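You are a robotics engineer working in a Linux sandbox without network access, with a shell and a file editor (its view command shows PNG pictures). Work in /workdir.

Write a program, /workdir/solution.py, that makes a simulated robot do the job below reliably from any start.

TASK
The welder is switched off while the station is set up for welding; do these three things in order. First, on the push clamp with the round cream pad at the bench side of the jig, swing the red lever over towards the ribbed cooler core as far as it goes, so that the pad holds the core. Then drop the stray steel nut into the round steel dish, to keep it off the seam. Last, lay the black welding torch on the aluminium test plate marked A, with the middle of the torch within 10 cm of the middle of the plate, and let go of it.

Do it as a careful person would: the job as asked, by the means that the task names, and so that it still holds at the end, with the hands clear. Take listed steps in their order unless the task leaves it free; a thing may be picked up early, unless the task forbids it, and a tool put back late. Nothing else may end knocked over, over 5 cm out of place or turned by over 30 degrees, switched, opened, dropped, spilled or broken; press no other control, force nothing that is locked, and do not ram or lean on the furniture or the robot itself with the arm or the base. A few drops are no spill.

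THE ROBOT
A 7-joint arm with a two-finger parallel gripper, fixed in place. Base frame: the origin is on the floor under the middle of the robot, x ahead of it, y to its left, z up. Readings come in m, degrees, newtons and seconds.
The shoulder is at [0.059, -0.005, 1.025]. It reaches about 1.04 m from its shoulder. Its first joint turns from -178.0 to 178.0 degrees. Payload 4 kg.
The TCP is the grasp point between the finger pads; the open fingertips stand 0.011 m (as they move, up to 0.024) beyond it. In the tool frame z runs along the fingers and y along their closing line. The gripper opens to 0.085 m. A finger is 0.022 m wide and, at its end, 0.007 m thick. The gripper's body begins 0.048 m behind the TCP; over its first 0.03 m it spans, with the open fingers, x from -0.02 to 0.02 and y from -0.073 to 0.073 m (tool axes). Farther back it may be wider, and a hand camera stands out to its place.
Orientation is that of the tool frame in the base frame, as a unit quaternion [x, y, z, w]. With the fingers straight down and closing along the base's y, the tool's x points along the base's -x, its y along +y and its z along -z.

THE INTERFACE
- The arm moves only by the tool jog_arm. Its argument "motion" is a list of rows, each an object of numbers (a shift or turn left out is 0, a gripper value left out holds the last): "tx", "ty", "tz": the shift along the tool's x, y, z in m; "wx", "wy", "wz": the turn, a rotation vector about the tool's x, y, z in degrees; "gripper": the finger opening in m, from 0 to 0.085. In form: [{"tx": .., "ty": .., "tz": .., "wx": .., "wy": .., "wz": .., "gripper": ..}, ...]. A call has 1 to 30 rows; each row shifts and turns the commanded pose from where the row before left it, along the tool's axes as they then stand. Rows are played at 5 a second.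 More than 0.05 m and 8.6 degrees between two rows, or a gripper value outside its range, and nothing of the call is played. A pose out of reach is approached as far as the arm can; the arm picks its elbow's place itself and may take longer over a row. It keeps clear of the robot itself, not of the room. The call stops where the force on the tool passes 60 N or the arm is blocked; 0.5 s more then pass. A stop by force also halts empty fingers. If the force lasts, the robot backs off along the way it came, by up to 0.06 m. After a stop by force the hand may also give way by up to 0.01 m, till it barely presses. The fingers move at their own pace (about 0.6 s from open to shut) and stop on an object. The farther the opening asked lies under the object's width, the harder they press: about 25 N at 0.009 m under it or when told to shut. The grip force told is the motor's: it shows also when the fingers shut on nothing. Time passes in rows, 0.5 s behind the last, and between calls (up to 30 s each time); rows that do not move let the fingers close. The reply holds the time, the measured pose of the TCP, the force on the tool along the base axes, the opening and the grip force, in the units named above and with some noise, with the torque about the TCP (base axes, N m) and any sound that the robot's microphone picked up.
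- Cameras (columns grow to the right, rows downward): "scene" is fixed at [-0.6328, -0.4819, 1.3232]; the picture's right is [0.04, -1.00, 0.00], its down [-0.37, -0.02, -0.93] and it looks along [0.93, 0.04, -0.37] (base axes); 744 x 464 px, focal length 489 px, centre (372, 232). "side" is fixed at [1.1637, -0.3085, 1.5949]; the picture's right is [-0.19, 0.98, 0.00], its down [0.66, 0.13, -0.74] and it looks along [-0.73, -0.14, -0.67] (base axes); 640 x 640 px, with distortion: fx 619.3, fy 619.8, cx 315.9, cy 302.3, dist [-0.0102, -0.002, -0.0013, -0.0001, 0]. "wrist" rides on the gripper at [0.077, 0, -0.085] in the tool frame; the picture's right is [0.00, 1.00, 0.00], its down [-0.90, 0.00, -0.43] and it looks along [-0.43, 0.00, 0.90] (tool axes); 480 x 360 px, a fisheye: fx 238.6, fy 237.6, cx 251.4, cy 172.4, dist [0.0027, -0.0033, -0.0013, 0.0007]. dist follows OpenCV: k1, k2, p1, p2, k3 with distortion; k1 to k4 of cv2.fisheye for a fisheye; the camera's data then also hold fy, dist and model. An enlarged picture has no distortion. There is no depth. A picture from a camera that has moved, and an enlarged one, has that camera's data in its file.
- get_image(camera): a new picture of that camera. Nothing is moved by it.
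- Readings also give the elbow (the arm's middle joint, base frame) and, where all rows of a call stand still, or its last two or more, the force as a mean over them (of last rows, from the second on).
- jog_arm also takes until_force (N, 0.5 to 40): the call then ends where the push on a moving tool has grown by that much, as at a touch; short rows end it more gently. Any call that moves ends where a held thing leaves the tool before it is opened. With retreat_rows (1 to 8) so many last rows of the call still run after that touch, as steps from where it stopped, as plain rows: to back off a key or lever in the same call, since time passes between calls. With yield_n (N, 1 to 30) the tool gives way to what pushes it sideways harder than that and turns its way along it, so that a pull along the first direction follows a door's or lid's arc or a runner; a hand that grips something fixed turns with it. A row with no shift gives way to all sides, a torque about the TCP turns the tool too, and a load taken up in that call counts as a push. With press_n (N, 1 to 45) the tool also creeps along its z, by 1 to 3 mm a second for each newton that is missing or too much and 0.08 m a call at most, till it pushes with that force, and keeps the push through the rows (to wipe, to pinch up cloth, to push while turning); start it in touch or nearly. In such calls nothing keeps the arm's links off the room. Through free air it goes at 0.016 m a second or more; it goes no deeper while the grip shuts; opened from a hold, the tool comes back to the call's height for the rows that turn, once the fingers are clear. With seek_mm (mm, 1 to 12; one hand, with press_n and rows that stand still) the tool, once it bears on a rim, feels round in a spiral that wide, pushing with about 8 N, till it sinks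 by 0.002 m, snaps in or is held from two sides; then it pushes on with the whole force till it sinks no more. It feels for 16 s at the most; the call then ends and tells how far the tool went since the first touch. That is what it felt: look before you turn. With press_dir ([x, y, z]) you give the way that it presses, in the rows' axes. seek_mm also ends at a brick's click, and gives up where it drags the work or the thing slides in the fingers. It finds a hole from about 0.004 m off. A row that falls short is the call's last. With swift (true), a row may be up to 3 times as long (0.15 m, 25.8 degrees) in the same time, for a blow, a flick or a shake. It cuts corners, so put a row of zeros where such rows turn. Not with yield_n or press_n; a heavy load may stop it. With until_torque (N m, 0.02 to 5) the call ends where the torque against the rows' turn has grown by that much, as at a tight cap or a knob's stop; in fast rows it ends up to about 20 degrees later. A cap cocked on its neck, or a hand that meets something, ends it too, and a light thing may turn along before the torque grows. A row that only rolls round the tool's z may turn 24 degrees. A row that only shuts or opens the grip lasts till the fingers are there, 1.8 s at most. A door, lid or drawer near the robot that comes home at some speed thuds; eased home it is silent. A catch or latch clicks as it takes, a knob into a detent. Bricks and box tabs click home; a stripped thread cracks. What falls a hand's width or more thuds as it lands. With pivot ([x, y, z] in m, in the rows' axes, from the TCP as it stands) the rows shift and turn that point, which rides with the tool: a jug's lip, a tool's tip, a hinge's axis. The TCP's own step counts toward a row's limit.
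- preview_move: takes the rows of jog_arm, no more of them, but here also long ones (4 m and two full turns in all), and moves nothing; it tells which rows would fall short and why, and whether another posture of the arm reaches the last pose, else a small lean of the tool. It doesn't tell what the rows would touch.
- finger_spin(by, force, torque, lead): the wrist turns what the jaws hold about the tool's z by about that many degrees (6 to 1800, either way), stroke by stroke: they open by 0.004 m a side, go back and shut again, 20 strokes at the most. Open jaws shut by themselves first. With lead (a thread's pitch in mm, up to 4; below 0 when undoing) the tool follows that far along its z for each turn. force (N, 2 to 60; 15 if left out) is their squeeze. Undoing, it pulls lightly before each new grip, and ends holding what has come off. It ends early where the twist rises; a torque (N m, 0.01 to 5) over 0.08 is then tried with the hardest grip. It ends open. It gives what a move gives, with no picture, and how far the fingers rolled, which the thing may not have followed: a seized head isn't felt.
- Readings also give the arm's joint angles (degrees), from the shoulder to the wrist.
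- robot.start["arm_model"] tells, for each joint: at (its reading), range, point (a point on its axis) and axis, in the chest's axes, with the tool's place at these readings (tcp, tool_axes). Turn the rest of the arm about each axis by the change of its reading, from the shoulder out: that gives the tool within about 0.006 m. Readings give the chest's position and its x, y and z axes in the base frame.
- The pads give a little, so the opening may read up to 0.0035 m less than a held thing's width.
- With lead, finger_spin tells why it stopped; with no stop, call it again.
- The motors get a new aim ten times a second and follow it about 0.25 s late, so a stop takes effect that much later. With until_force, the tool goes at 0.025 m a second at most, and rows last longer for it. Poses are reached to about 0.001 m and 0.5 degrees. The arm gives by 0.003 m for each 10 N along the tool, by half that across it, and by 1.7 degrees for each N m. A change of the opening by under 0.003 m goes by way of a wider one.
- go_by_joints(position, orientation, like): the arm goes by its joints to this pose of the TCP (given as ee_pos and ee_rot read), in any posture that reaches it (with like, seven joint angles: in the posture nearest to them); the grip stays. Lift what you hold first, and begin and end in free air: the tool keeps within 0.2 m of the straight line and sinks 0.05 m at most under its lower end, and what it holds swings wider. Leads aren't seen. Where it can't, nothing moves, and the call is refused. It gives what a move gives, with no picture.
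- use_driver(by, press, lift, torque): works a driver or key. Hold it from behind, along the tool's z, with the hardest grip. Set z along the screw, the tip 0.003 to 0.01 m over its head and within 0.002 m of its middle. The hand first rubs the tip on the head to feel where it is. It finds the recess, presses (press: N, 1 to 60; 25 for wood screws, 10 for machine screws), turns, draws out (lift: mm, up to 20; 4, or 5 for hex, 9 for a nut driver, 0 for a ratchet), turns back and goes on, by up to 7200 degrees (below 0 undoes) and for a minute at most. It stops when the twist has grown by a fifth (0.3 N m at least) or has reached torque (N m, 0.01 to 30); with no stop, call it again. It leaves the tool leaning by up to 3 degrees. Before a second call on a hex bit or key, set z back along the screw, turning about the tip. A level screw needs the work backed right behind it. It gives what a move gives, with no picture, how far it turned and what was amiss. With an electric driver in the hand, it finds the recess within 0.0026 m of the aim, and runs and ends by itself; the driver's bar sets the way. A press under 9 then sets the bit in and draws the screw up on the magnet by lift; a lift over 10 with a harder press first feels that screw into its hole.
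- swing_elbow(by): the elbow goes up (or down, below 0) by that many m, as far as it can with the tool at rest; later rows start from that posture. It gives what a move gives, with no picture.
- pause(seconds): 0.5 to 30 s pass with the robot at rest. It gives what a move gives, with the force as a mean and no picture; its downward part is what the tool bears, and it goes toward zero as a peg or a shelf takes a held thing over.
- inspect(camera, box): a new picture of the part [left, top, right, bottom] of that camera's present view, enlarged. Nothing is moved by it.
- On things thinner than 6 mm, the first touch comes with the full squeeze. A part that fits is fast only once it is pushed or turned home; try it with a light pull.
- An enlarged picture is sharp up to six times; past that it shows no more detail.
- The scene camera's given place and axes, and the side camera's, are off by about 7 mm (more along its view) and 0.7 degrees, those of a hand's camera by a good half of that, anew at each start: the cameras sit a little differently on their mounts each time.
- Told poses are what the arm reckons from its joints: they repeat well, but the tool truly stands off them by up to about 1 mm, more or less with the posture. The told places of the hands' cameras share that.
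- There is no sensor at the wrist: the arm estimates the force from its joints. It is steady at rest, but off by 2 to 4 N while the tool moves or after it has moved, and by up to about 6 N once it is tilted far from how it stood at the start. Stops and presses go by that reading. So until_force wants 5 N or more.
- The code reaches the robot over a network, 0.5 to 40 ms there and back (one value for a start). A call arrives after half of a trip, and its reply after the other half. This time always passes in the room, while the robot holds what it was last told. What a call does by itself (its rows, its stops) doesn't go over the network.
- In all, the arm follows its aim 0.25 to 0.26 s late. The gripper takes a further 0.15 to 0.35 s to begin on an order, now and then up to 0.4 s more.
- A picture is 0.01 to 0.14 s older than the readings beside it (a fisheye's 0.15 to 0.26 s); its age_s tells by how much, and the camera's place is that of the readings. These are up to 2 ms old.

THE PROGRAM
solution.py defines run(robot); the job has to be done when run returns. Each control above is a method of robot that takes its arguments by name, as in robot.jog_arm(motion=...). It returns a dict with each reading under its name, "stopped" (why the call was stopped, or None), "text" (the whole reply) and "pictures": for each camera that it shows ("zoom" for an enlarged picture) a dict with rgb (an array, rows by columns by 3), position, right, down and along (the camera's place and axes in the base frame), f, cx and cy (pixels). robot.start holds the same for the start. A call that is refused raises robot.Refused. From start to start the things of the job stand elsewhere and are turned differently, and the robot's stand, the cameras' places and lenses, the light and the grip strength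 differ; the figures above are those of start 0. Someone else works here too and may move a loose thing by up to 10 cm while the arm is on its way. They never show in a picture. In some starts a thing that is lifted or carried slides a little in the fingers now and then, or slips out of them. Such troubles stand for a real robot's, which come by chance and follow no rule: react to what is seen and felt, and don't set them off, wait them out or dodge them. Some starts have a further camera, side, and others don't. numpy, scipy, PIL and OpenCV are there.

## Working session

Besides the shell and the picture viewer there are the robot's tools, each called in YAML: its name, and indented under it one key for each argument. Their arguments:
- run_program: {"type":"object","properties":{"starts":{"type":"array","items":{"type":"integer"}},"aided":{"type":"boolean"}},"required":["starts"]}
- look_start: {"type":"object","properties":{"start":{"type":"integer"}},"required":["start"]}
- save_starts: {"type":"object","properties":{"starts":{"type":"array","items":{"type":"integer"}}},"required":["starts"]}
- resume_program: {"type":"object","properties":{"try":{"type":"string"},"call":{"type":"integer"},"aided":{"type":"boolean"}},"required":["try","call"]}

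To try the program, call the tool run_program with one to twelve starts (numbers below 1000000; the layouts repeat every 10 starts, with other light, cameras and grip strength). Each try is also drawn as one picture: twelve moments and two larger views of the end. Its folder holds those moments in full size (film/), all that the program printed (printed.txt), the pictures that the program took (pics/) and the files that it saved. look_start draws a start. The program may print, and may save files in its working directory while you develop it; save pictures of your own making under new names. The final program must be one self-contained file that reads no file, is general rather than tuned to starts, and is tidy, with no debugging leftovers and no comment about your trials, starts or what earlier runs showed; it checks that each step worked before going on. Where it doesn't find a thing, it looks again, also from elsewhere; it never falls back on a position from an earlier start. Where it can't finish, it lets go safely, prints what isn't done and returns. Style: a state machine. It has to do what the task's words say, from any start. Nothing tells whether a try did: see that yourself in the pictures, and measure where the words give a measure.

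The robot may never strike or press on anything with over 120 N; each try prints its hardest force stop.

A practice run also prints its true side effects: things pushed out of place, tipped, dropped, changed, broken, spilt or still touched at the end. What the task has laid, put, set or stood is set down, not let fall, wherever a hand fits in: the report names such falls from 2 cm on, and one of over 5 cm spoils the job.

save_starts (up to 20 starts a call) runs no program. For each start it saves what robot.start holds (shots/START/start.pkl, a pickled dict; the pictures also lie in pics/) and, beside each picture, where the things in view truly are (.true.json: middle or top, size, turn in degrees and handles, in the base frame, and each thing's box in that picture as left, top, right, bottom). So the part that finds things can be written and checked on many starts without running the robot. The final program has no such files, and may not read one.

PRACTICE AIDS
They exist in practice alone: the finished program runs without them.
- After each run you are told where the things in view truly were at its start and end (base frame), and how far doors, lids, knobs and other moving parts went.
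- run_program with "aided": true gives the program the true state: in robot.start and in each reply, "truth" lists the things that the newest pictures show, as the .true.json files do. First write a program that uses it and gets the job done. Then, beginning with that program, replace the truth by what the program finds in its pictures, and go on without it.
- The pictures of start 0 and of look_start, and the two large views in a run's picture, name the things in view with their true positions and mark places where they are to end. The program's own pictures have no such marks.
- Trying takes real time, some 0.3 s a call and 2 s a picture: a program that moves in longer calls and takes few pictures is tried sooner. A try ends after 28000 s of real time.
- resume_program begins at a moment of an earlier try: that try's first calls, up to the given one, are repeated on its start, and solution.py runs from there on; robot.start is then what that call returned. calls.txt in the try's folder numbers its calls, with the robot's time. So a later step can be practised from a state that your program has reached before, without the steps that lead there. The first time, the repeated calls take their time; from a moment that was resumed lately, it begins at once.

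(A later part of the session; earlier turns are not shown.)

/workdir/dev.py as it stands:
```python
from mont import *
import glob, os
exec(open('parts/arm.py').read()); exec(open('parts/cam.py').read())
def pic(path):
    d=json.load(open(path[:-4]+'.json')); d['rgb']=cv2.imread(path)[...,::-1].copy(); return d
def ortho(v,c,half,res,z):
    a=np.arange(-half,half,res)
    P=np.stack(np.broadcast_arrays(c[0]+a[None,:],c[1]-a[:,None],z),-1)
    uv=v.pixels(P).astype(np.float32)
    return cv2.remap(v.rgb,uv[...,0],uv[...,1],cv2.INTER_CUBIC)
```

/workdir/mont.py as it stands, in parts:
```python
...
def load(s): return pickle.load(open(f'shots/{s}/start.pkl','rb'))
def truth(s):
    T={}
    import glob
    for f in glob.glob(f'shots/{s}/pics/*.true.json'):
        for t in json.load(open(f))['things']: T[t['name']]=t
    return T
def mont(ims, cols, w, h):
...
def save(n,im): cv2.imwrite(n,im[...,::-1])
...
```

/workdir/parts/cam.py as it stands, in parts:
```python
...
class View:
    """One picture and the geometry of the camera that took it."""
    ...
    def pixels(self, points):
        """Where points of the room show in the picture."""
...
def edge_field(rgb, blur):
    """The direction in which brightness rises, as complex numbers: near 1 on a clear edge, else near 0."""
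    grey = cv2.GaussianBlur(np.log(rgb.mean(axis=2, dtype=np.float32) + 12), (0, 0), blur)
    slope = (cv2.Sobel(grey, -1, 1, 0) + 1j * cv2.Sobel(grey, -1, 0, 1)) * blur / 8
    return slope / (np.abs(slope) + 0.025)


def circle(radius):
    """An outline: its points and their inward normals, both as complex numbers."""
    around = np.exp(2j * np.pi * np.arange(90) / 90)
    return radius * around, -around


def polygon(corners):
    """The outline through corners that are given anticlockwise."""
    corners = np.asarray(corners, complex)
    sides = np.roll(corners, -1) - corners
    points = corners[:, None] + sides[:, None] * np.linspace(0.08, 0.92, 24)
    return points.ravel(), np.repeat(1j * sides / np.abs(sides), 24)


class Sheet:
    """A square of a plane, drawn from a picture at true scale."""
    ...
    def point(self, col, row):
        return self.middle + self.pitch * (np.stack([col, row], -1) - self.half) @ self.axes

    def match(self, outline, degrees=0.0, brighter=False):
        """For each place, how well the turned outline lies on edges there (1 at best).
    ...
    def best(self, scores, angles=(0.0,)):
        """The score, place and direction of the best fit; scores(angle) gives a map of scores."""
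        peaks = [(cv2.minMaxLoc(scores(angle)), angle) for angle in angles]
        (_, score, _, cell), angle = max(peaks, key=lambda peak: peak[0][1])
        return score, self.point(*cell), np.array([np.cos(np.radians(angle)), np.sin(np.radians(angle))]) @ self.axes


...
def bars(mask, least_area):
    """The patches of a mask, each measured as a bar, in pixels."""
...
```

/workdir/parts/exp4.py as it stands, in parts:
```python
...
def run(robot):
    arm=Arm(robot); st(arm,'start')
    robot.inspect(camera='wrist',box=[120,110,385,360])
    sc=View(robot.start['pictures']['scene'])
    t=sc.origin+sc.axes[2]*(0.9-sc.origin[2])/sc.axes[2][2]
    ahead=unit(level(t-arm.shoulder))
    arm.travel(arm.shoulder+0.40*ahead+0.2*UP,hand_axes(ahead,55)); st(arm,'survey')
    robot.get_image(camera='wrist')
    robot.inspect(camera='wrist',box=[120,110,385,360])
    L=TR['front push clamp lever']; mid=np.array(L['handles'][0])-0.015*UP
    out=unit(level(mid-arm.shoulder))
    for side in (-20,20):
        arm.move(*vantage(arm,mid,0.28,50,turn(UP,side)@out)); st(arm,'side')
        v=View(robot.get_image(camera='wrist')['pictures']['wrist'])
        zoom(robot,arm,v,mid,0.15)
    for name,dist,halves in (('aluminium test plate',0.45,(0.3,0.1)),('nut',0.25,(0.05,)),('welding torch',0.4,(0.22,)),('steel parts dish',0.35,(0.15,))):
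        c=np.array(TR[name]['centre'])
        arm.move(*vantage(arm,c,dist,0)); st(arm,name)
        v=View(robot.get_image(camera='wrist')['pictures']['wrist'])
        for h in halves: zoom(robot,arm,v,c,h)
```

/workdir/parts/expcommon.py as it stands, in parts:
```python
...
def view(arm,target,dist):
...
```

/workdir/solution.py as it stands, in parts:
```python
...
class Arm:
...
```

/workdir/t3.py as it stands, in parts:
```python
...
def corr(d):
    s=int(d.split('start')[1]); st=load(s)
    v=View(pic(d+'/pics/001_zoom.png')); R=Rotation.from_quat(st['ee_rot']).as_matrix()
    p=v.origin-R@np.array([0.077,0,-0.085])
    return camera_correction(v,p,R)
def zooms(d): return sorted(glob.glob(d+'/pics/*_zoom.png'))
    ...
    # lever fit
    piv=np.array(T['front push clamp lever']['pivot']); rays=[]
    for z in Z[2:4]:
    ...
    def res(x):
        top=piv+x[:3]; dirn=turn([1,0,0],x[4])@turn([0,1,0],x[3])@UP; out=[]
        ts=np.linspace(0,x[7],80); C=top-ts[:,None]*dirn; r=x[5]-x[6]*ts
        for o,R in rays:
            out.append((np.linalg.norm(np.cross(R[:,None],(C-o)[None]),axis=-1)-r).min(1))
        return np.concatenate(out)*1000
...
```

View /workdir/v/a.png

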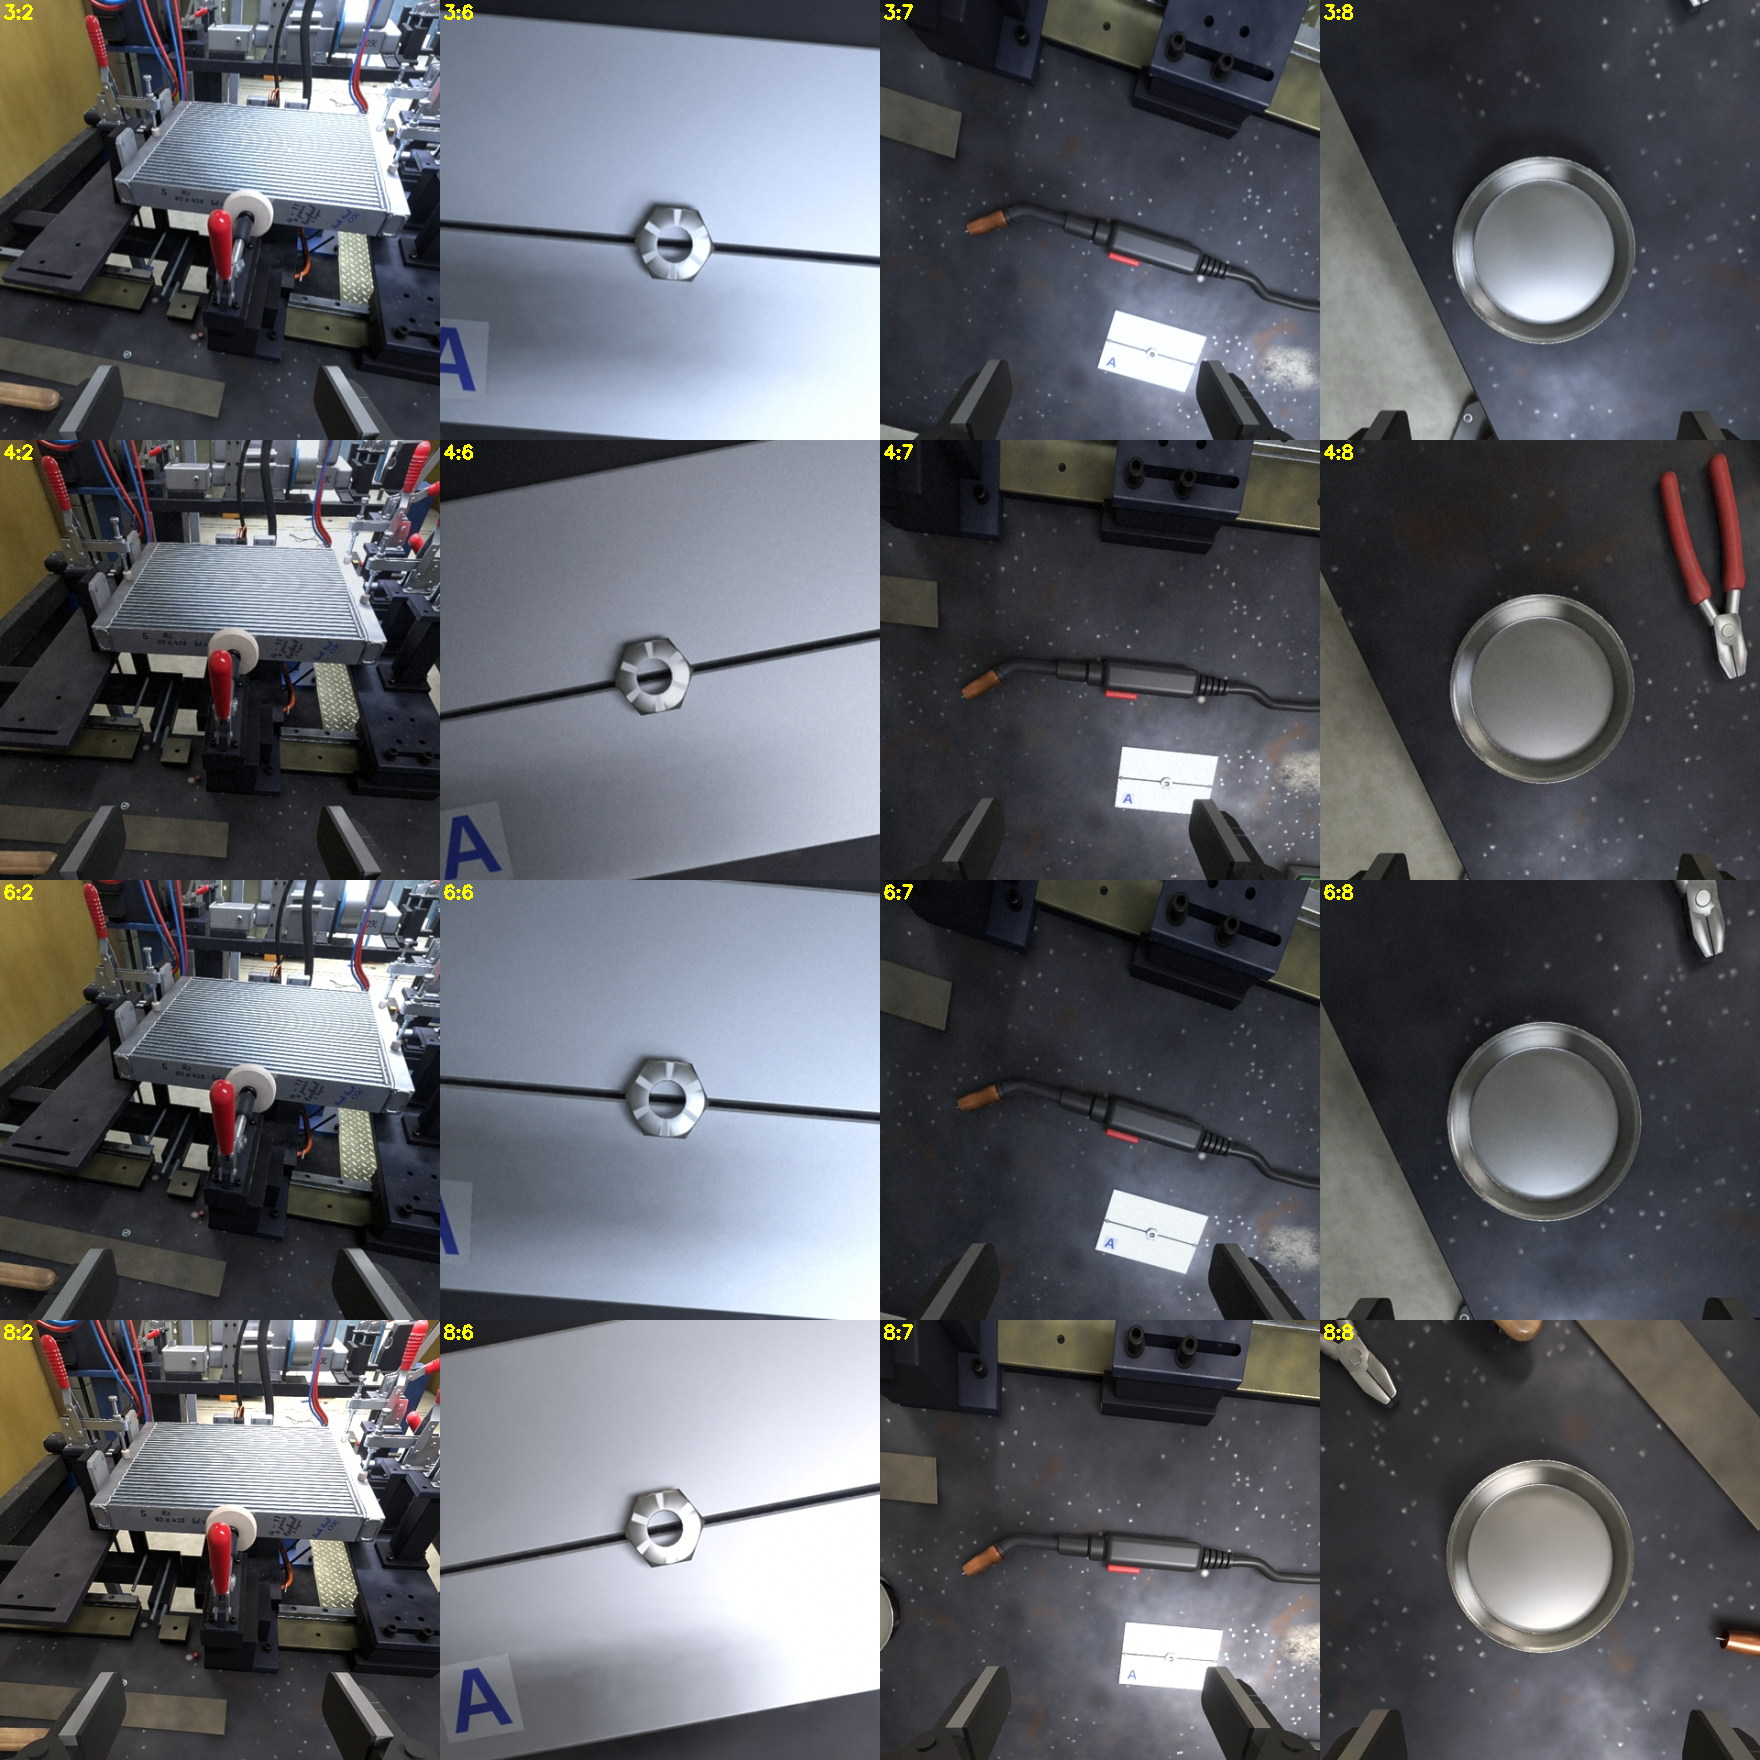

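View /workdir/v/b.png

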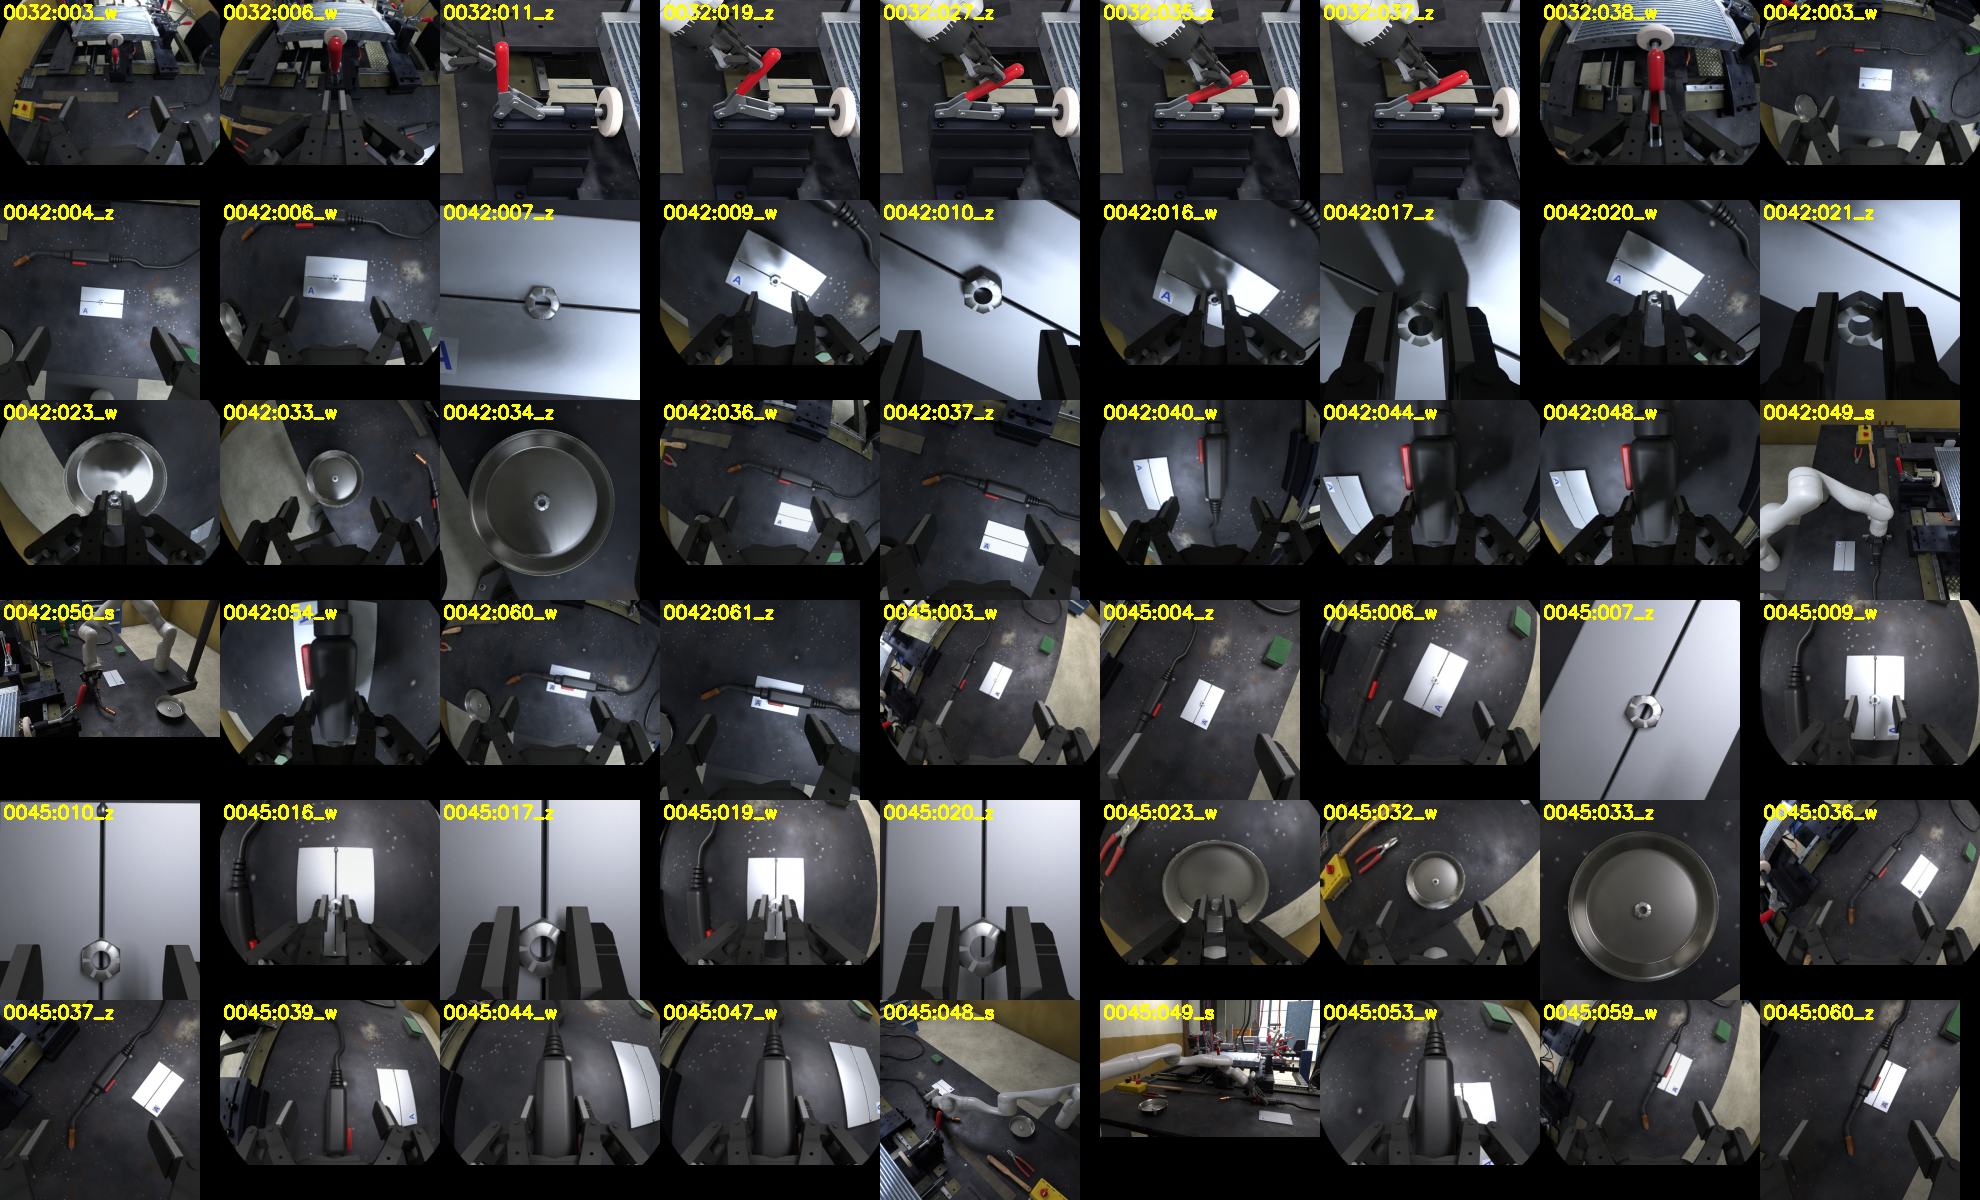

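```bash
cd /workdir && cat > t4.py <<'EOF'
from t3 import *
import time
rect=polygon([-.075-.05j,.075-.05j,.075+.05j,-.075+.05j])
# plate in fixed cameras, unknown height
for s in range(20):
    st=load(s); T=truth(s); arm=Arm(type('R',(),{'start':st})); c=np.array(T['aluminium test plate']['centre'])
    out=[]
    for cam in ('scene','side','wrist'):
        v=View(st['pictures'][cam]); t0=time.time(); res=[]
        for z in np.arange(0.6,0.96,0.04):
            S=Sheet(v,arm.shoulder*[1,1,0]+[0,0,z],1.1,0.004)
            b=S.best(lambda a:S.match(rect,a,True),np.arange(0,180,10)); res.append((b[0],z,b[1]))
        b=max(res,key=lambda r:r[0])
        out.append(f"{cam} {b[0]:.2f} z{b[1]:.2f} e{np.linalg.norm((b[2]-c)[:2]):.3f} t{time.time()-t0:.1f}")
    print(s,' | '.join(out))
EOF
python t4.py
```

```text
0 scene 0.93 z0.80 e0.031 t4.4 | side 0.92 z0.80 e0.010 t4.6 | wrist 0.73 z0.68 e0.895 t4.5
1 scene 0.94 z0.76 e0.006 t4.5 | side 0.92 z0.76 e0.014 t4.4 | wrist 0.92 z0.80 e0.008 t4.6
2 scene 0.93 z0.80 e0.026 t4.4 | side 0.93 z0.76 e0.012 t4.4 | wrist 0.83 z0.76 e0.006 t4.5
3 scene 0.92 z0.80 e0.031 t4.4 | side 0.93 z0.76 e0.014 t4.4 | wrist 0.92 z0.76 e0.003 t4.2
4 scene 0.93 z0.80 e0.032 t4.2 | side 0.93 z0.80 e0.017 t4.1 | wrist 0.92 z0.76 e0.010 t4.2
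5 scene 0.90 z0.80 e0.030 t4.2 | side 0.93 z0.76 e0.010 t4.2 | wrist 0.85 z0.88 e0.929 t4.0
6 scene 0.93 z0.80 e0.017 t4.3 | side 0.94 z0.76 e0.003 t4.5 | wrist 0.92 z0.80 e0.008 t4.4
7 scene 0.93 z0.80 e0.028 t4.4 | side 0.93 z0.76 e0.008 t4.2 | wrist 0.92 z0.76 e0.012 t4.4
8 scene 0.93 z0.80 e0.030 t4.2 | side 0.93 z0.76 e0.009 t4.3 | wrist 0.93 z0.76 e0.003 t4.2
9 scene 0.93 z0.76 e0.006 t4.8 | side 0.93 z0.80 e0.014 t4.7 | wrist 0.74 z0.76 e0.568 t4.7
10 scene 0.92 z0.80 e0.023 t4.4 | side 0.93 z0.76 e0.009 t4.7 | wrist 0.79 z0.64 e0.922 t4.4
11 scene 0.92 z0.80 e0.032 t4.6 | side 0.93 z0.76 e0.023 t4.3 | wrist 0.77 z0.64 e0.901 t4.3
12 scene 0.92 z0.80 e0.043 t4.2 | side 0.93 z0.76 e0.006 t4.1 | wrist 0.92 z0.76 e0.012 t4.1
13 scene 0.93 z0.80 e0.006 t4.1 | side 0.93 z0.76 e0.007 t4.0 | wrist 0.92 z0.76 e0.006 t4.1
14 scene 0.92 z0.80 e0.035 t4.1 | side 0.93 z0.76 e0.006 t4.1 | wrist 0.92 z0.80 e0.010 t3.9
15 scene 0.92 z0.76 e0.010 t4.1 | side 0.93 z0.80 e0.010 t4.1 | wrist 0.90 z0.80 e0.032 t4.0
16 scene 0.93 z0.80 e0.018 t4.1 | side 0.93 z0.76 e0.008 t4.1 | wrist 0.93 z0.76 e0.010 t4.2
17 scene 0.92 z0.80 e0.018 t3.9 | side 0.93 z0.76 e0.014 t5.1 | wrist 0.91 z0.80 e0.031 t4.8
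18 scene 0.93 z0.76 e0.010 t4.6 | side 0.93 z0.76 e0.017 t4.4 | wrist 0.91 z0.80 e0.015 t4.5
19 scene 0.93 z0.76 e0.012 t4.2 | side 0.93 z0.80 e0.024 t3.9 | wrist 0.92 z0.76 e0.010 t4.1
```

```bash
cd /workdir && cat > t5.py <<'EOF'
from t3 import *
for s in (3,4,6,8,12):
    d=f'runs/007_start{s}'; sc,sh=corr(d); T=truth(s); Z=zooms(d)
    c=np.array(T['aluminium test plate']['centre'])
    v=View(pic(Z[6]),sh)
    for pitch in (0.0002,0.0003,0.0005):
        S=Sheet(v,c*[1,1,0]+[0,0,0.782],0.03,pitch)
        o=[]
        for r in (0.0086,0.0089,0.0092,0.0095,0.0098):
            hexa=polygon(r*np.exp(1j*np.pi/3*np.arange(6)))
            n=S.best(lambda a:S.match(hexa,a),np.arange(0,60,5))
            o.append(f"{r} {n[0]:.2f} {np.degrees(np.arctan2(n[2][1],n[2][0])):.0f}")
        print(s,pitch,' | '.join(o),[round(float(S.match(circle(r)).max()),2) for r in (.004,.0043,.0046)])
    v=View(pic(Z[8]),sh); c=np.array(T['steel parts dish']['centre'])
    for z in (0.812,0.784):
        S=Sheet(v,c*[1,1,0]+[0,0,z],0.1,0.001)
        print('   dish',z,[(round(r,3),round(float(S.match(circle(r)).max()),2)) for r in (np.arange(0.069,0.078,0.001) if z>.8 else np.arange(0.056,0.065,0.001))])
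EOF
python t5.py 2>&1 | sed 's/np.float64//g'
```

```text
3 0.0002 0.0086 0.41 20 | 0.0089 0.44 0 | 0.0092 0.51 0 | 0.0095 0.58 40 | 0.0098 0.59 35 [0.47, 0.68, 0.66]
3 0.0003 0.0086 0.48 0 | 0.0089 0.53 0 | 0.0092 0.54 0 | 0.0095 0.52 20 | 0.0098 0.55 35 [0.52, 0.67, 0.65]
3 0.0005 0.0086 0.59 0 | 0.0089 0.57 5 | 0.0092 0.51 10 | 0.0095 0.53 0 | 0.0098 0.52 30 [0.52, 0.61, 0.64]
   dish 0.812 [((0.069), 0.62), ((0.07), 0.73), ((0.071), 0.78), ((0.072), 0.81), ((0.073), 0.78), ((0.074), 0.83), ((0.075), 0.85), ((0.076), 0.82), ((0.077), 0.64)]
   dish 0.784 [((0.056), 0.47), ((0.057), 0.5), ((0.058), 0.51), ((0.059), 0.63), ((0.06), 0.74), ((0.061), 0.78), ((0.062), 0.79), ((0.063), 0.74), ((0.064), 0.64)]
4 0.0002 0.0086 0.39 0 | 0.0089 0.45 55 | 0.0092 0.49 50 | 0.0095 0.55 40 | 0.0098 0.58 30 [0.45, 0.72, 0.67]
4 0.0003 0.0086 0.49 0 | 0.0089 0.52 0 | 0.0092 0.51 10 | 0.0095 0.49 30 | 0.0098 0.54 25 [0.54, 0.71, 0.69]
4 0.0005 0.0086 0.58 0 | 0.0089 0.55 0 | 0.0092 0.48 55 | 0.0095 0.48 0 | 0.0098 0.50 50 [0.55, 0.62, 0.68]
   dish 0.812 [((0.069), 0.64), ((0.07), 0.72), ((0.071), 0.77), ((0.072), 0.8), ((0.073), 0.79), ((0.074), 0.84), ((0.075), 0.87), ((0.076), 0.82), ((0.077), 0.63)]
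   dish 0.784 [((0.056), 0.5), ((0.057), 0.52), ((0.058), 0.55), ((0.059), 0.64), ((0.06), 0.73), ((0.061), 0.74), ((0.062), 0.73), ((0.063), 0.64), ((0.064), 0.65)]
6 0.0002 0.0086 0.39 55 | 0.0089 0.45 0 | 0.0092 0.51 10 | 0.0095 0.59 35 | 0.0098 0.63 30 [0.53, 0.69, 0.62]
6 0.0003 0.0086 0.46 55 | 0.0089 0.51 0 | 0.0092 0.53 10 | 0.0095 0.53 20 | 0.0098 0.57 30 [0.51, 0.66, 0.63]
6 0.0005 0.0086 0.54 0 | 0.0089 0.53 5 | 0.0092 0.53 10 | 0.0095 0.51 10 | 0.0098 0.50 30 [0.56, 0.62, 0.6]
   dish 0.812 [((0.069), 0.64), ((0.07), 0.75), ((0.071), 0.8), ((0.072), 0.81), ((0.073), 0.8), ((0.074), 0.88), ((0.075), 0.87), ((0.076), 0.78), ((0.077), 0.55)]
   dish 0.784 [((0.056), 0.52), ((0.057), 0.51), ((0.058), 0.55), ((0.059), 0.69), ((0.06), 0.76), ((0.061), 0.75), ((0.062), 0.75), ((0.063), 0.64), ((0.064), 0.62)]
8 0.0002 0.0086 0.39 0 | 0.0089 0.44 0 | 0.0092 0.50 10 | 0.0095 0.54 40 | 0.0098 0.57 30 [0.53, 0.72, 0.7]
8 0.0003 0.0086 0.47 0 | 0.0089 0.48 0 | 0.0092 0.49 50 | 0.0095 0.50 30 | 0.0098 0.54 25 [0.48, 0.65, 0.66]
8 0.0005 0.0086 0.55 55 | 0.0089 0.52 0 | 0.0092 0.47 5 | 0.0095 0.47 0 | 0.0098 0.47 50 [0.49, 0.6, 0.65]
   dish 0.812 [((0.069), 0.6), ((0.07), 0.7), ((0.071), 0.77), ((0.072), 0.78), ((0.073), 0.77), ((0.074), 0.77), ((0.075), 0.84), ((0.076), 0.8), ((0.077), 0.64)]
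   dish 0.784 [((0.056), 0.47), ((0.057), 0.52), ((0.058), 0.56), ((0.059), 0.6), ((0.06), 0.75), ((0.061), 0.78), ((0.062), 0.78), ((0.063), 0.73), ((0.064), 0.65)]
12 0.0002 0.0086 0.40 20 | 0.0089 0.46 0 | 0.0092 0.54 10 | 0.0095 0.61 35 | 0.0098 0.63 30 [0.46, 0.71, 0.66]
12 0.0003 0.0086 0.49 0 | 0.0089 0.54 0 | 0.0092 0.56 10 | 0.0095 0.54 15 | 0.0098 0.57 30 [0.51, 0.69, 0.65]
12 0.0005 0.0086 0.59 0 | 0.0089 0.57 0 | 0.0092 0.54 5 | 0.0095 0.54 0 | 0.0098 0.52 30 [0.5, 0.6, 0.65]
   dish 0.812 [((0.069), 0.67), ((0.07), 0.72), ((0.071), 0.78), ((0.072), 0.77), ((0.073), 0.73), ((0.074), 0.83), ((0.075), 0.82), ((0.076), 0.7), ((0.077), 0.49)]
   dish 0.784 [((0.056), 0.37), ((0.057), 0.41), ((0.058), 0.46), ((0.059), 0.54), ((0.06), 0.72), ((0.061), 0.82), ((0.062), 0.83), ((0.063), 0.77), ((0.064), 0.62)]
```

```bash
cd /workdir
cat > t5.py <<'EOF'
from t3 import *
ims=[]
for s in (3,4,6,8,12):
    d=f'runs/007_start{s}'; sc,sh=corr(d); T=truth(s); Z=zooms(d)
    c=np.array(T['aluminium test plate']['centre'])
    v=View(pic(Z[6]),sh)
    for pitch in (0.00012,0.0002):
        S=Sheet(v,c*[1,1,0]+[0,0,0.782],0.02,pitch)
        o=[]
        for r in (0.0092,0.0095,0.0098,0.0101,0.0104):
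            hexa=polygon(r*np.exp(1j*np.pi/3*np.arange(6)))
            n=S.best(lambda a:S.match(hexa,a),np.arange(0,60,5))
            o.append(f"{r} {n[0]:.2f} {np.degrees(np.arctan2(n[2][1],n[2][0])):.0f}")
        print(s,pitch,' | '.join(o))
    S=Sheet(v,c*[1,1,0]+[0,0,0.782],0.015,0.0002)
    ims+= [(s,S.rgb),('e',np.dstack([(np.abs(S.edges)*255).astype(np.uint8)]*3))]
save('v/a.png',mont(ims,4,400,400))
EOF
python t5.py
```

```text
3 0.00012 0.0092 0.43 55 | 0.0095 0.58 30 | 0.0098 0.65 30 | 0.0101 0.62 35 | 0.0104 0.68 30
3 0.0002 0.0092 0.51 0 | 0.0095 0.58 40 | 0.0098 0.59 35 | 0.0101 0.62 35 | 0.0104 0.68 35
4 0.00012 0.0092 0.44 50 | 0.0095 0.60 30 | 0.0098 0.67 30 | 0.0101 0.66 35 | 0.0104 0.66 30
4 0.0002 0.0092 0.49 50 | 0.0095 0.55 40 | 0.0098 0.58 30 | 0.0101 0.65 35 | 0.0104 0.68 35
6 0.00012 0.0092 0.45 35 | 0.0095 0.61 35 | 0.0098 0.68 30 | 0.0101 0.66 30 | 0.0104 0.67 30
6 0.0002 0.0092 0.51 10 | 0.0095 0.59 35 | 0.0098 0.63 30 | 0.0101 0.64 30 | 0.0104 0.68 35
8 0.00012 0.0092 0.41 30 | 0.0095 0.58 30 | 0.0098 0.62 30 | 0.0101 0.67 30 | 0.0104 0.68 30
8 0.0002 0.0092 0.50 10 | 0.0095 0.54 40 | 0.0098 0.57 30 | 0.0101 0.65 30 | 0.0104 0.69 30
12 0.00012 0.0092 0.44 50 | 0.0095 0.63 35 | 0.0098 0.68 30 | 0.0101 0.65 35 | 0.0104 0.70 30
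12 0.0002 0.0092 0.54 10 | 0.0095 0.61 35 | 0.0098 0.63 30 | 0.0101 0.65 35 | 0.0104 0.69 30
```

View /workdir/v/a.png

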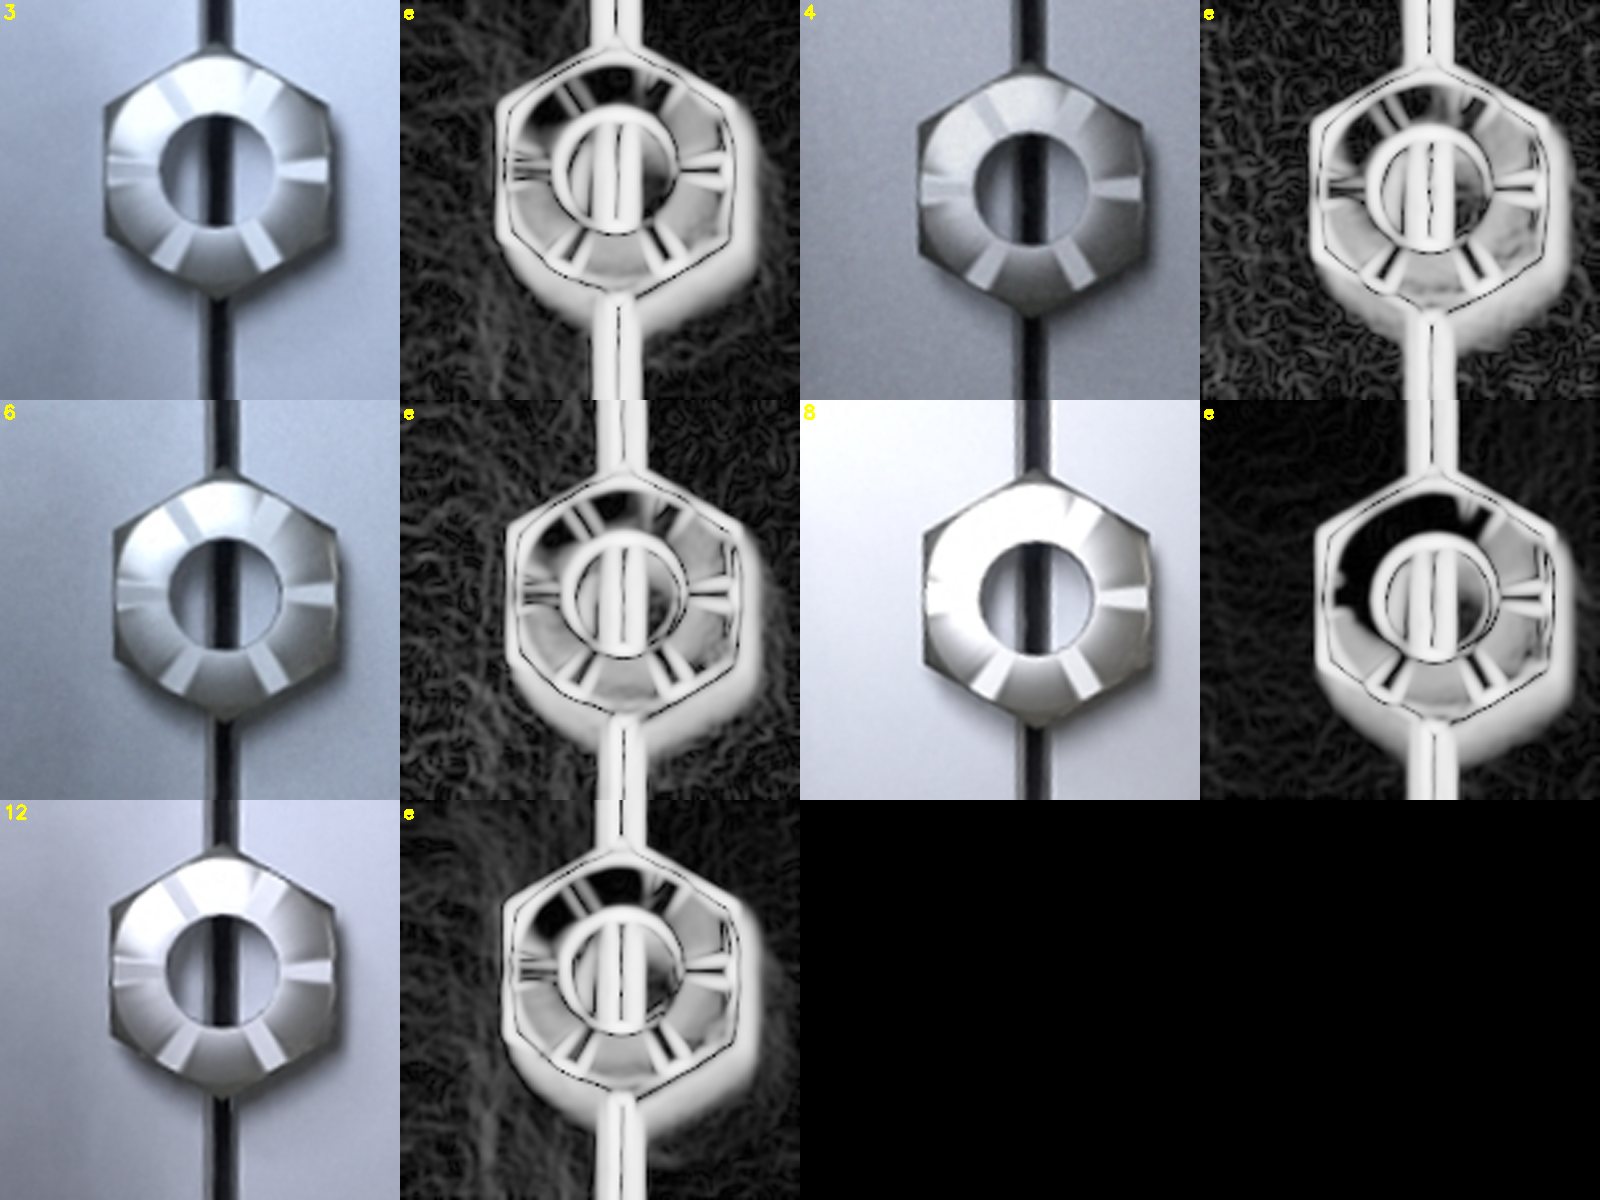

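```bash
cd /workdir && grep -E "^a|^back" runs/003_start2/printed.txt | sed -E 's/q \[[^]]*\]//; s/ w [0-9.]+ [0-9.]+//' | cut -c1-170
cat > t6.py <<'EOF'
from t3 import *
def on_edges(view, edges, points, onward):
    here=view.pixels(points); way=(view.pixels(onward)-here)@[1,1j]
    met=cv2.remap(np.dstack([edges.real,edges.imag]).astype(np.float32),here.astype(np.float32),None,cv2.INTER_LINEAR)@[1,1j]
    return (met*np.conj(way/np.abs(way))).imag
for s in (3,4,6,8,12):
    d=f'runs/007_start{s}'; sc,sh=corr(d); T=truth(s); Z=zooms(d)
    piv=np.array(T['front push clamp lever']['pivot'])
    V=[View(pic(z),sh) for z in Z[2:4]]; E=[edge_field(v.rgb,1.0) for v in V]
    a=np.linspace(0,2*np.pi,60,endpoint=False); best=[]
    for r in (0.036,0.038,0.040,0.042):
        G=np.mgrid[0.17:0.24:0.002,-0.006:0.0061:0.002,-0.012:0.0121:0.002].reshape(3,-1).T
        ring=lambda a:np.c_[0*a,r*np.cos(a),r*np.sin(a)]
        P=piv+G[:,None]+ring(a); Q=piv+G[:,None]+ring(a+0.01)
        sc=sum((on_edges(v,e,P,Q)).mean(1) for v,e in zip(V,E))/2
        k=np.abs(sc).argmax(); best.append((round(sc[k],2),r,G[k].round(3).tolist()))
    print(s,best)
    # torch
    c=np.array(T['welding torch']['centre']); v=View(pic(Z[7]),sh)
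    S=Sheet(v,c*[1,1,0]+[0,0,0.792],0.25,0.001)
    for nm,m in (('red',red_mask),('cu',copper_mask)):
        print('   ',nm,[((S.point(*b.middle)-c+[.562,.149,0]).round(3)[:2].tolist(),round(np.degrees(np.arctan2(*b.along[::-1]))),round(b.length),round(b.width)) for b in bars(m(S.rgb)&S.seen,100)])
EOF
python t6.py | sed 's/np.float64//g'
```

```text
a-17 [0.662  0.393  1.0594] t 16.4 p [0.6612, 0.3933, 1.0591] F [-0.5, -3.1, 1.4]  stop None lever 69.2 {}
a-11 [0.674  0.393  1.0639] t 17.5 p [0.6736, 0.3931, 1.0636] F [-1.2, -3.3, -2.8]  stop None lever 63.6 {}
a-5 [0.6864 0.393  1.067 ] t 18.6 p [0.687, 0.3927, 1.0673] F [-2.9, -2.9, -1.4]  stop None lever 57.4 {}
a1 [0.6989 0.393  1.0689] t 19.7 p [0.6983, 0.3931, 1.0693] F [-2.6, -5.0, -0.5]  stop None lever 52.3 {}
a7 [0.7116 0.393  1.0695] t 20.8 p [0.7118, 0.3928, 1.0694] F [-2.3, -3.2, -0.6]  stop None lever 46.2 {}
a13 [0.7243 0.393  1.0688] t 21.9 p [0.7241, 0.3932, 1.069] F [-2.9, -3.9, -1.2]  stop None lever 40.6 {}
a19 [0.7367 0.393  1.0668] t 23.0 p [0.7371, 0.3936, 1.0667] F [-0.2, -2.4, 0.9]  stop None lever 34.7 {}
a25 [0.7489 0.393  1.0636] t 24.1 p [0.7481, 0.393, 1.0638] F [-1.3, -2.1, 1.5]  stop None lever 29.7 {}
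a31 [0.7606 0.393  1.0591] t 25.2 p [0.761, 0.3929, 1.0588] F [-2.9, -2.1, 0.5]  stop None lever 23.6 {}
a37 [0.7717 0.393  1.0534] t 26.4 p [0.7718, 0.3927, 1.0536] F [-1.7, -2.6, 0.0]  stop None lever 18.2 {}
a43 [0.7822 0.393  1.0467] t 27.5 p [0.782, 0.3928, 1.047] F [-0.9, -2.3, 1.4]  stop None lever 12.8 {}
a46 [0.7871 0.393  1.0429] t 28.4 p [0.7857, 0.3928, 1.044] F [-5.3, -3.8, 2.7]  stop None lever 10.7 {}
a48 [0.7903 0.393  1.0402] t 29.3 p [0.7884, 0.3927, 1.0425] F [-9.8, -6.7, 3.6]  stop None lever 9.3 {}
a50 [0.7934 0.393  1.0375] t 30.2 p [0.7913, 0.3931, 1.0404] F [-14.4, -7.2, 7.1]  stop None lever 7.8 {}
a52 [0.7964 0.393  1.0346] t 31.1 p [0.7952, 0.3929, 1.037] F [-16.4, -7.6, 9.2]  stop None lever 5.3 {}
a54 [0.7993 0.393  1.0317] t 32.0 p [0.8016, 0.3931, 1.0298] F [-11.9, -6.5, 8.1]  stop None lever -0.0 {}
a56 [0.802  0.393  1.0285] t 32.7 p [0.8022, 0.3929, 1.0298] F [-12.8, -7.4, 9.0]  stop None lever -0.0 {}
a58 [0.8045 0.393  1.0253] t 33.6 p [0.8022, 0.3929, 1.0297] F [-18.0, -7.4, 12.8]  stop None lever -0.0 {}
a60 [0.8069 0.393  1.0219] t 34.5 p [0.8027, 0.3932, 1.0297] F [-26.8, -12.2, 20.3]  stop None lever -0.0 {}
a62 [0.8092 0.393  1.0185] t 35.6 p [0.8037, 0.393, 1.0294] F [-41.2, -16.0, 29.5]  stop None lever -0.0 {}
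back t 36.8 p [0.7848, 0.396, 1.0318] F [-0.7, -2.5, 2.9]  stop stopped in row 3: the held thing left the tool; the commanded pose is now the measured one lever -0.0 {}
3 [((0.24), 0.036, [0.232, -0.006, 0.012]), ((0.31), 0.038, [0.178, -0.006, 0.012]), ((0.46), 0.04, [0.176, -0.004, 0.012]), ((0.58), 0.042, [0.174, -0.004, 0.012])]
    red [([0.56, 0.117], -90, 46, 10)]
    cu [([0.551, 0.311], -55, 56, 20)]
4 [((-0.27), 0.036, [0.178, -0.002, 0.006]), ((0.33), 0.038, [0.182, -0.002, 0.012]), ((0.48), 0.04, [0.18, -0.004, 0.01]), ((0.65), 0.042, [0.18, -0.002, 0.008])]
    red [([0.559, 0.119], 90, 47, 10)]
    cu [([0.551, 0.314], -56, 57, 20)]
6 [((-0.29), 0.036, [0.174, -0.002, 0.008]), ((0.33), 0.038, [0.176, -0.004, 0.012]), ((0.52), 0.04, [0.172, -0.004, 0.012]), ((0.68), 0.042, [0.172, -0.002, 0.01])]
    red [([0.559, 0.118], 90, 47, 10)]
    cu [([0.551, 0.312], -55, 56, 19)]
8 [((0.26), 0.036, [0.184, -0.002, 0.01]), ((0.34), 0.038, [0.178, 0.0, 0.012]), ((0.5), 0.04, [0.172, -0.002, 0.012]), ((0.66), 0.042, [0.172, 0.0, 0.01])]
    red [([0.559, 0.119], -90, 47, 10)]
    cu [([0.551, 0.314], -55, 59, 21)]
12 [((-0.29), 0.036, [0.178, -0.002, 0.002]), ((0.32), 0.038, [0.182, -0.004, 0.008]), ((0.46), 0.04, [0.174, -0.006, 0.01]), ((0.62), 0.042, [0.18, -0.004, 0.004])]
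    red [([0.56, 0.115], -89, 47, 10)]
    cu [([0.551, 0.309], -55, 57, 20)]
```

```bash
cd /workdir && sed -i 's/for r in (0.036,0.038,0.040,0.042)/for r in (0.043,0.044,0.045,0.046,0.047)/; s/0.17:0.24:0.002,-0.006:0.0061:0.002,-0.012:0.0121:0.002/0.15:0.22:0.002,-0.006:0.0061:0.002,-0.008:0.0241:0.002/' t6.py && python t6.py | grep -v "^  " | sed 's/np.float64//g'
python - <<'EOF'
import sys; sys.path.insert(0,'/workdir')
import os; os.chdir('/workdir')
from t3 import *
ims=[]
piv=np.array([.726,.393,.938])
for n in ('011','037'):
    v=View(pic(f'runs/003_start2/pics/{n}_zoom.png'))
    S=Sheet(v,piv+[0.1,0,0.05],0.17,0.0005,axes=((1,0,0),(0,0,-1)))
    im=S.rgb.copy()
    for k in range(-1,6):
        c=int(S.half+(0.05*k-0.1)/0.0005); cv2.line(im,(c,0),(c,20),(255,255,0),1); cv2.putText(im,f'{0.05*k:.2f}',(c-15,40),0,0.5,(255,255,0),1)
    cv2.circle(im,(int(S.half-0.1/0.0005),int(S.half+0.05/0.0005)),4,(0,255,0),-1)
    ims.append((n,im))
save('v/a.png',mont(ims,2,681,681))
EOF
```

```text
3 [((0.62), 0.043, [0.172, -0.004, 0.012]), ((0.63), 0.044, [0.174, -0.002, 0.01]), ((0.61), 0.045, [0.176, -0.002, 0.008]), ((0.56), 0.046, [0.18, 0.0, 0.004]), ((0.49), 0.047, [0.184, 0.002, 0.0])]
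4 [((0.69), 0.043, [0.182, -0.002, 0.006]), ((0.7), 0.044, [0.188, 0.0, 0.002]), ((0.7), 0.045, [0.19, 0.0, 0.0]), ((0.67), 0.046, [0.194, 0.002, -0.004]), ((0.62), 0.047, [0.196, 0.002, -0.006])]
6 [((0.71), 0.043, [0.174, -0.002, 0.008]), ((0.7), 0.044, [0.18, 0.0, 0.004]), ((0.65), 0.045, [0.182, 0.0, 0.002]), ((0.58), 0.046, [0.186, 0.002, -0.002]), ((0.49), 0.047, [0.188, 0.004, -0.004])]
8 [((0.69), 0.043, [0.174, 0.0, 0.008]), ((0.68), 0.044, [0.182, 0.002, 0.002]), ((0.65), 0.045, [0.182, 0.002, 0.002]), ((0.57), 0.046, [0.186, 0.004, -0.002]), ((0.49), 0.047, [0.192, 0.006, -0.006])]
12 [((0.65), 0.043, [0.182, -0.002, 0.002]), ((0.67), 0.044, [0.184, -0.002, 0.0]), ((0.65), 0.045, [0.188, 0.0, -0.004]), ((0.62), 0.046, [0.19, 0.0, -0.006]), ((0.57), 0.047, [0.192, 0.002, -0.008])]
```

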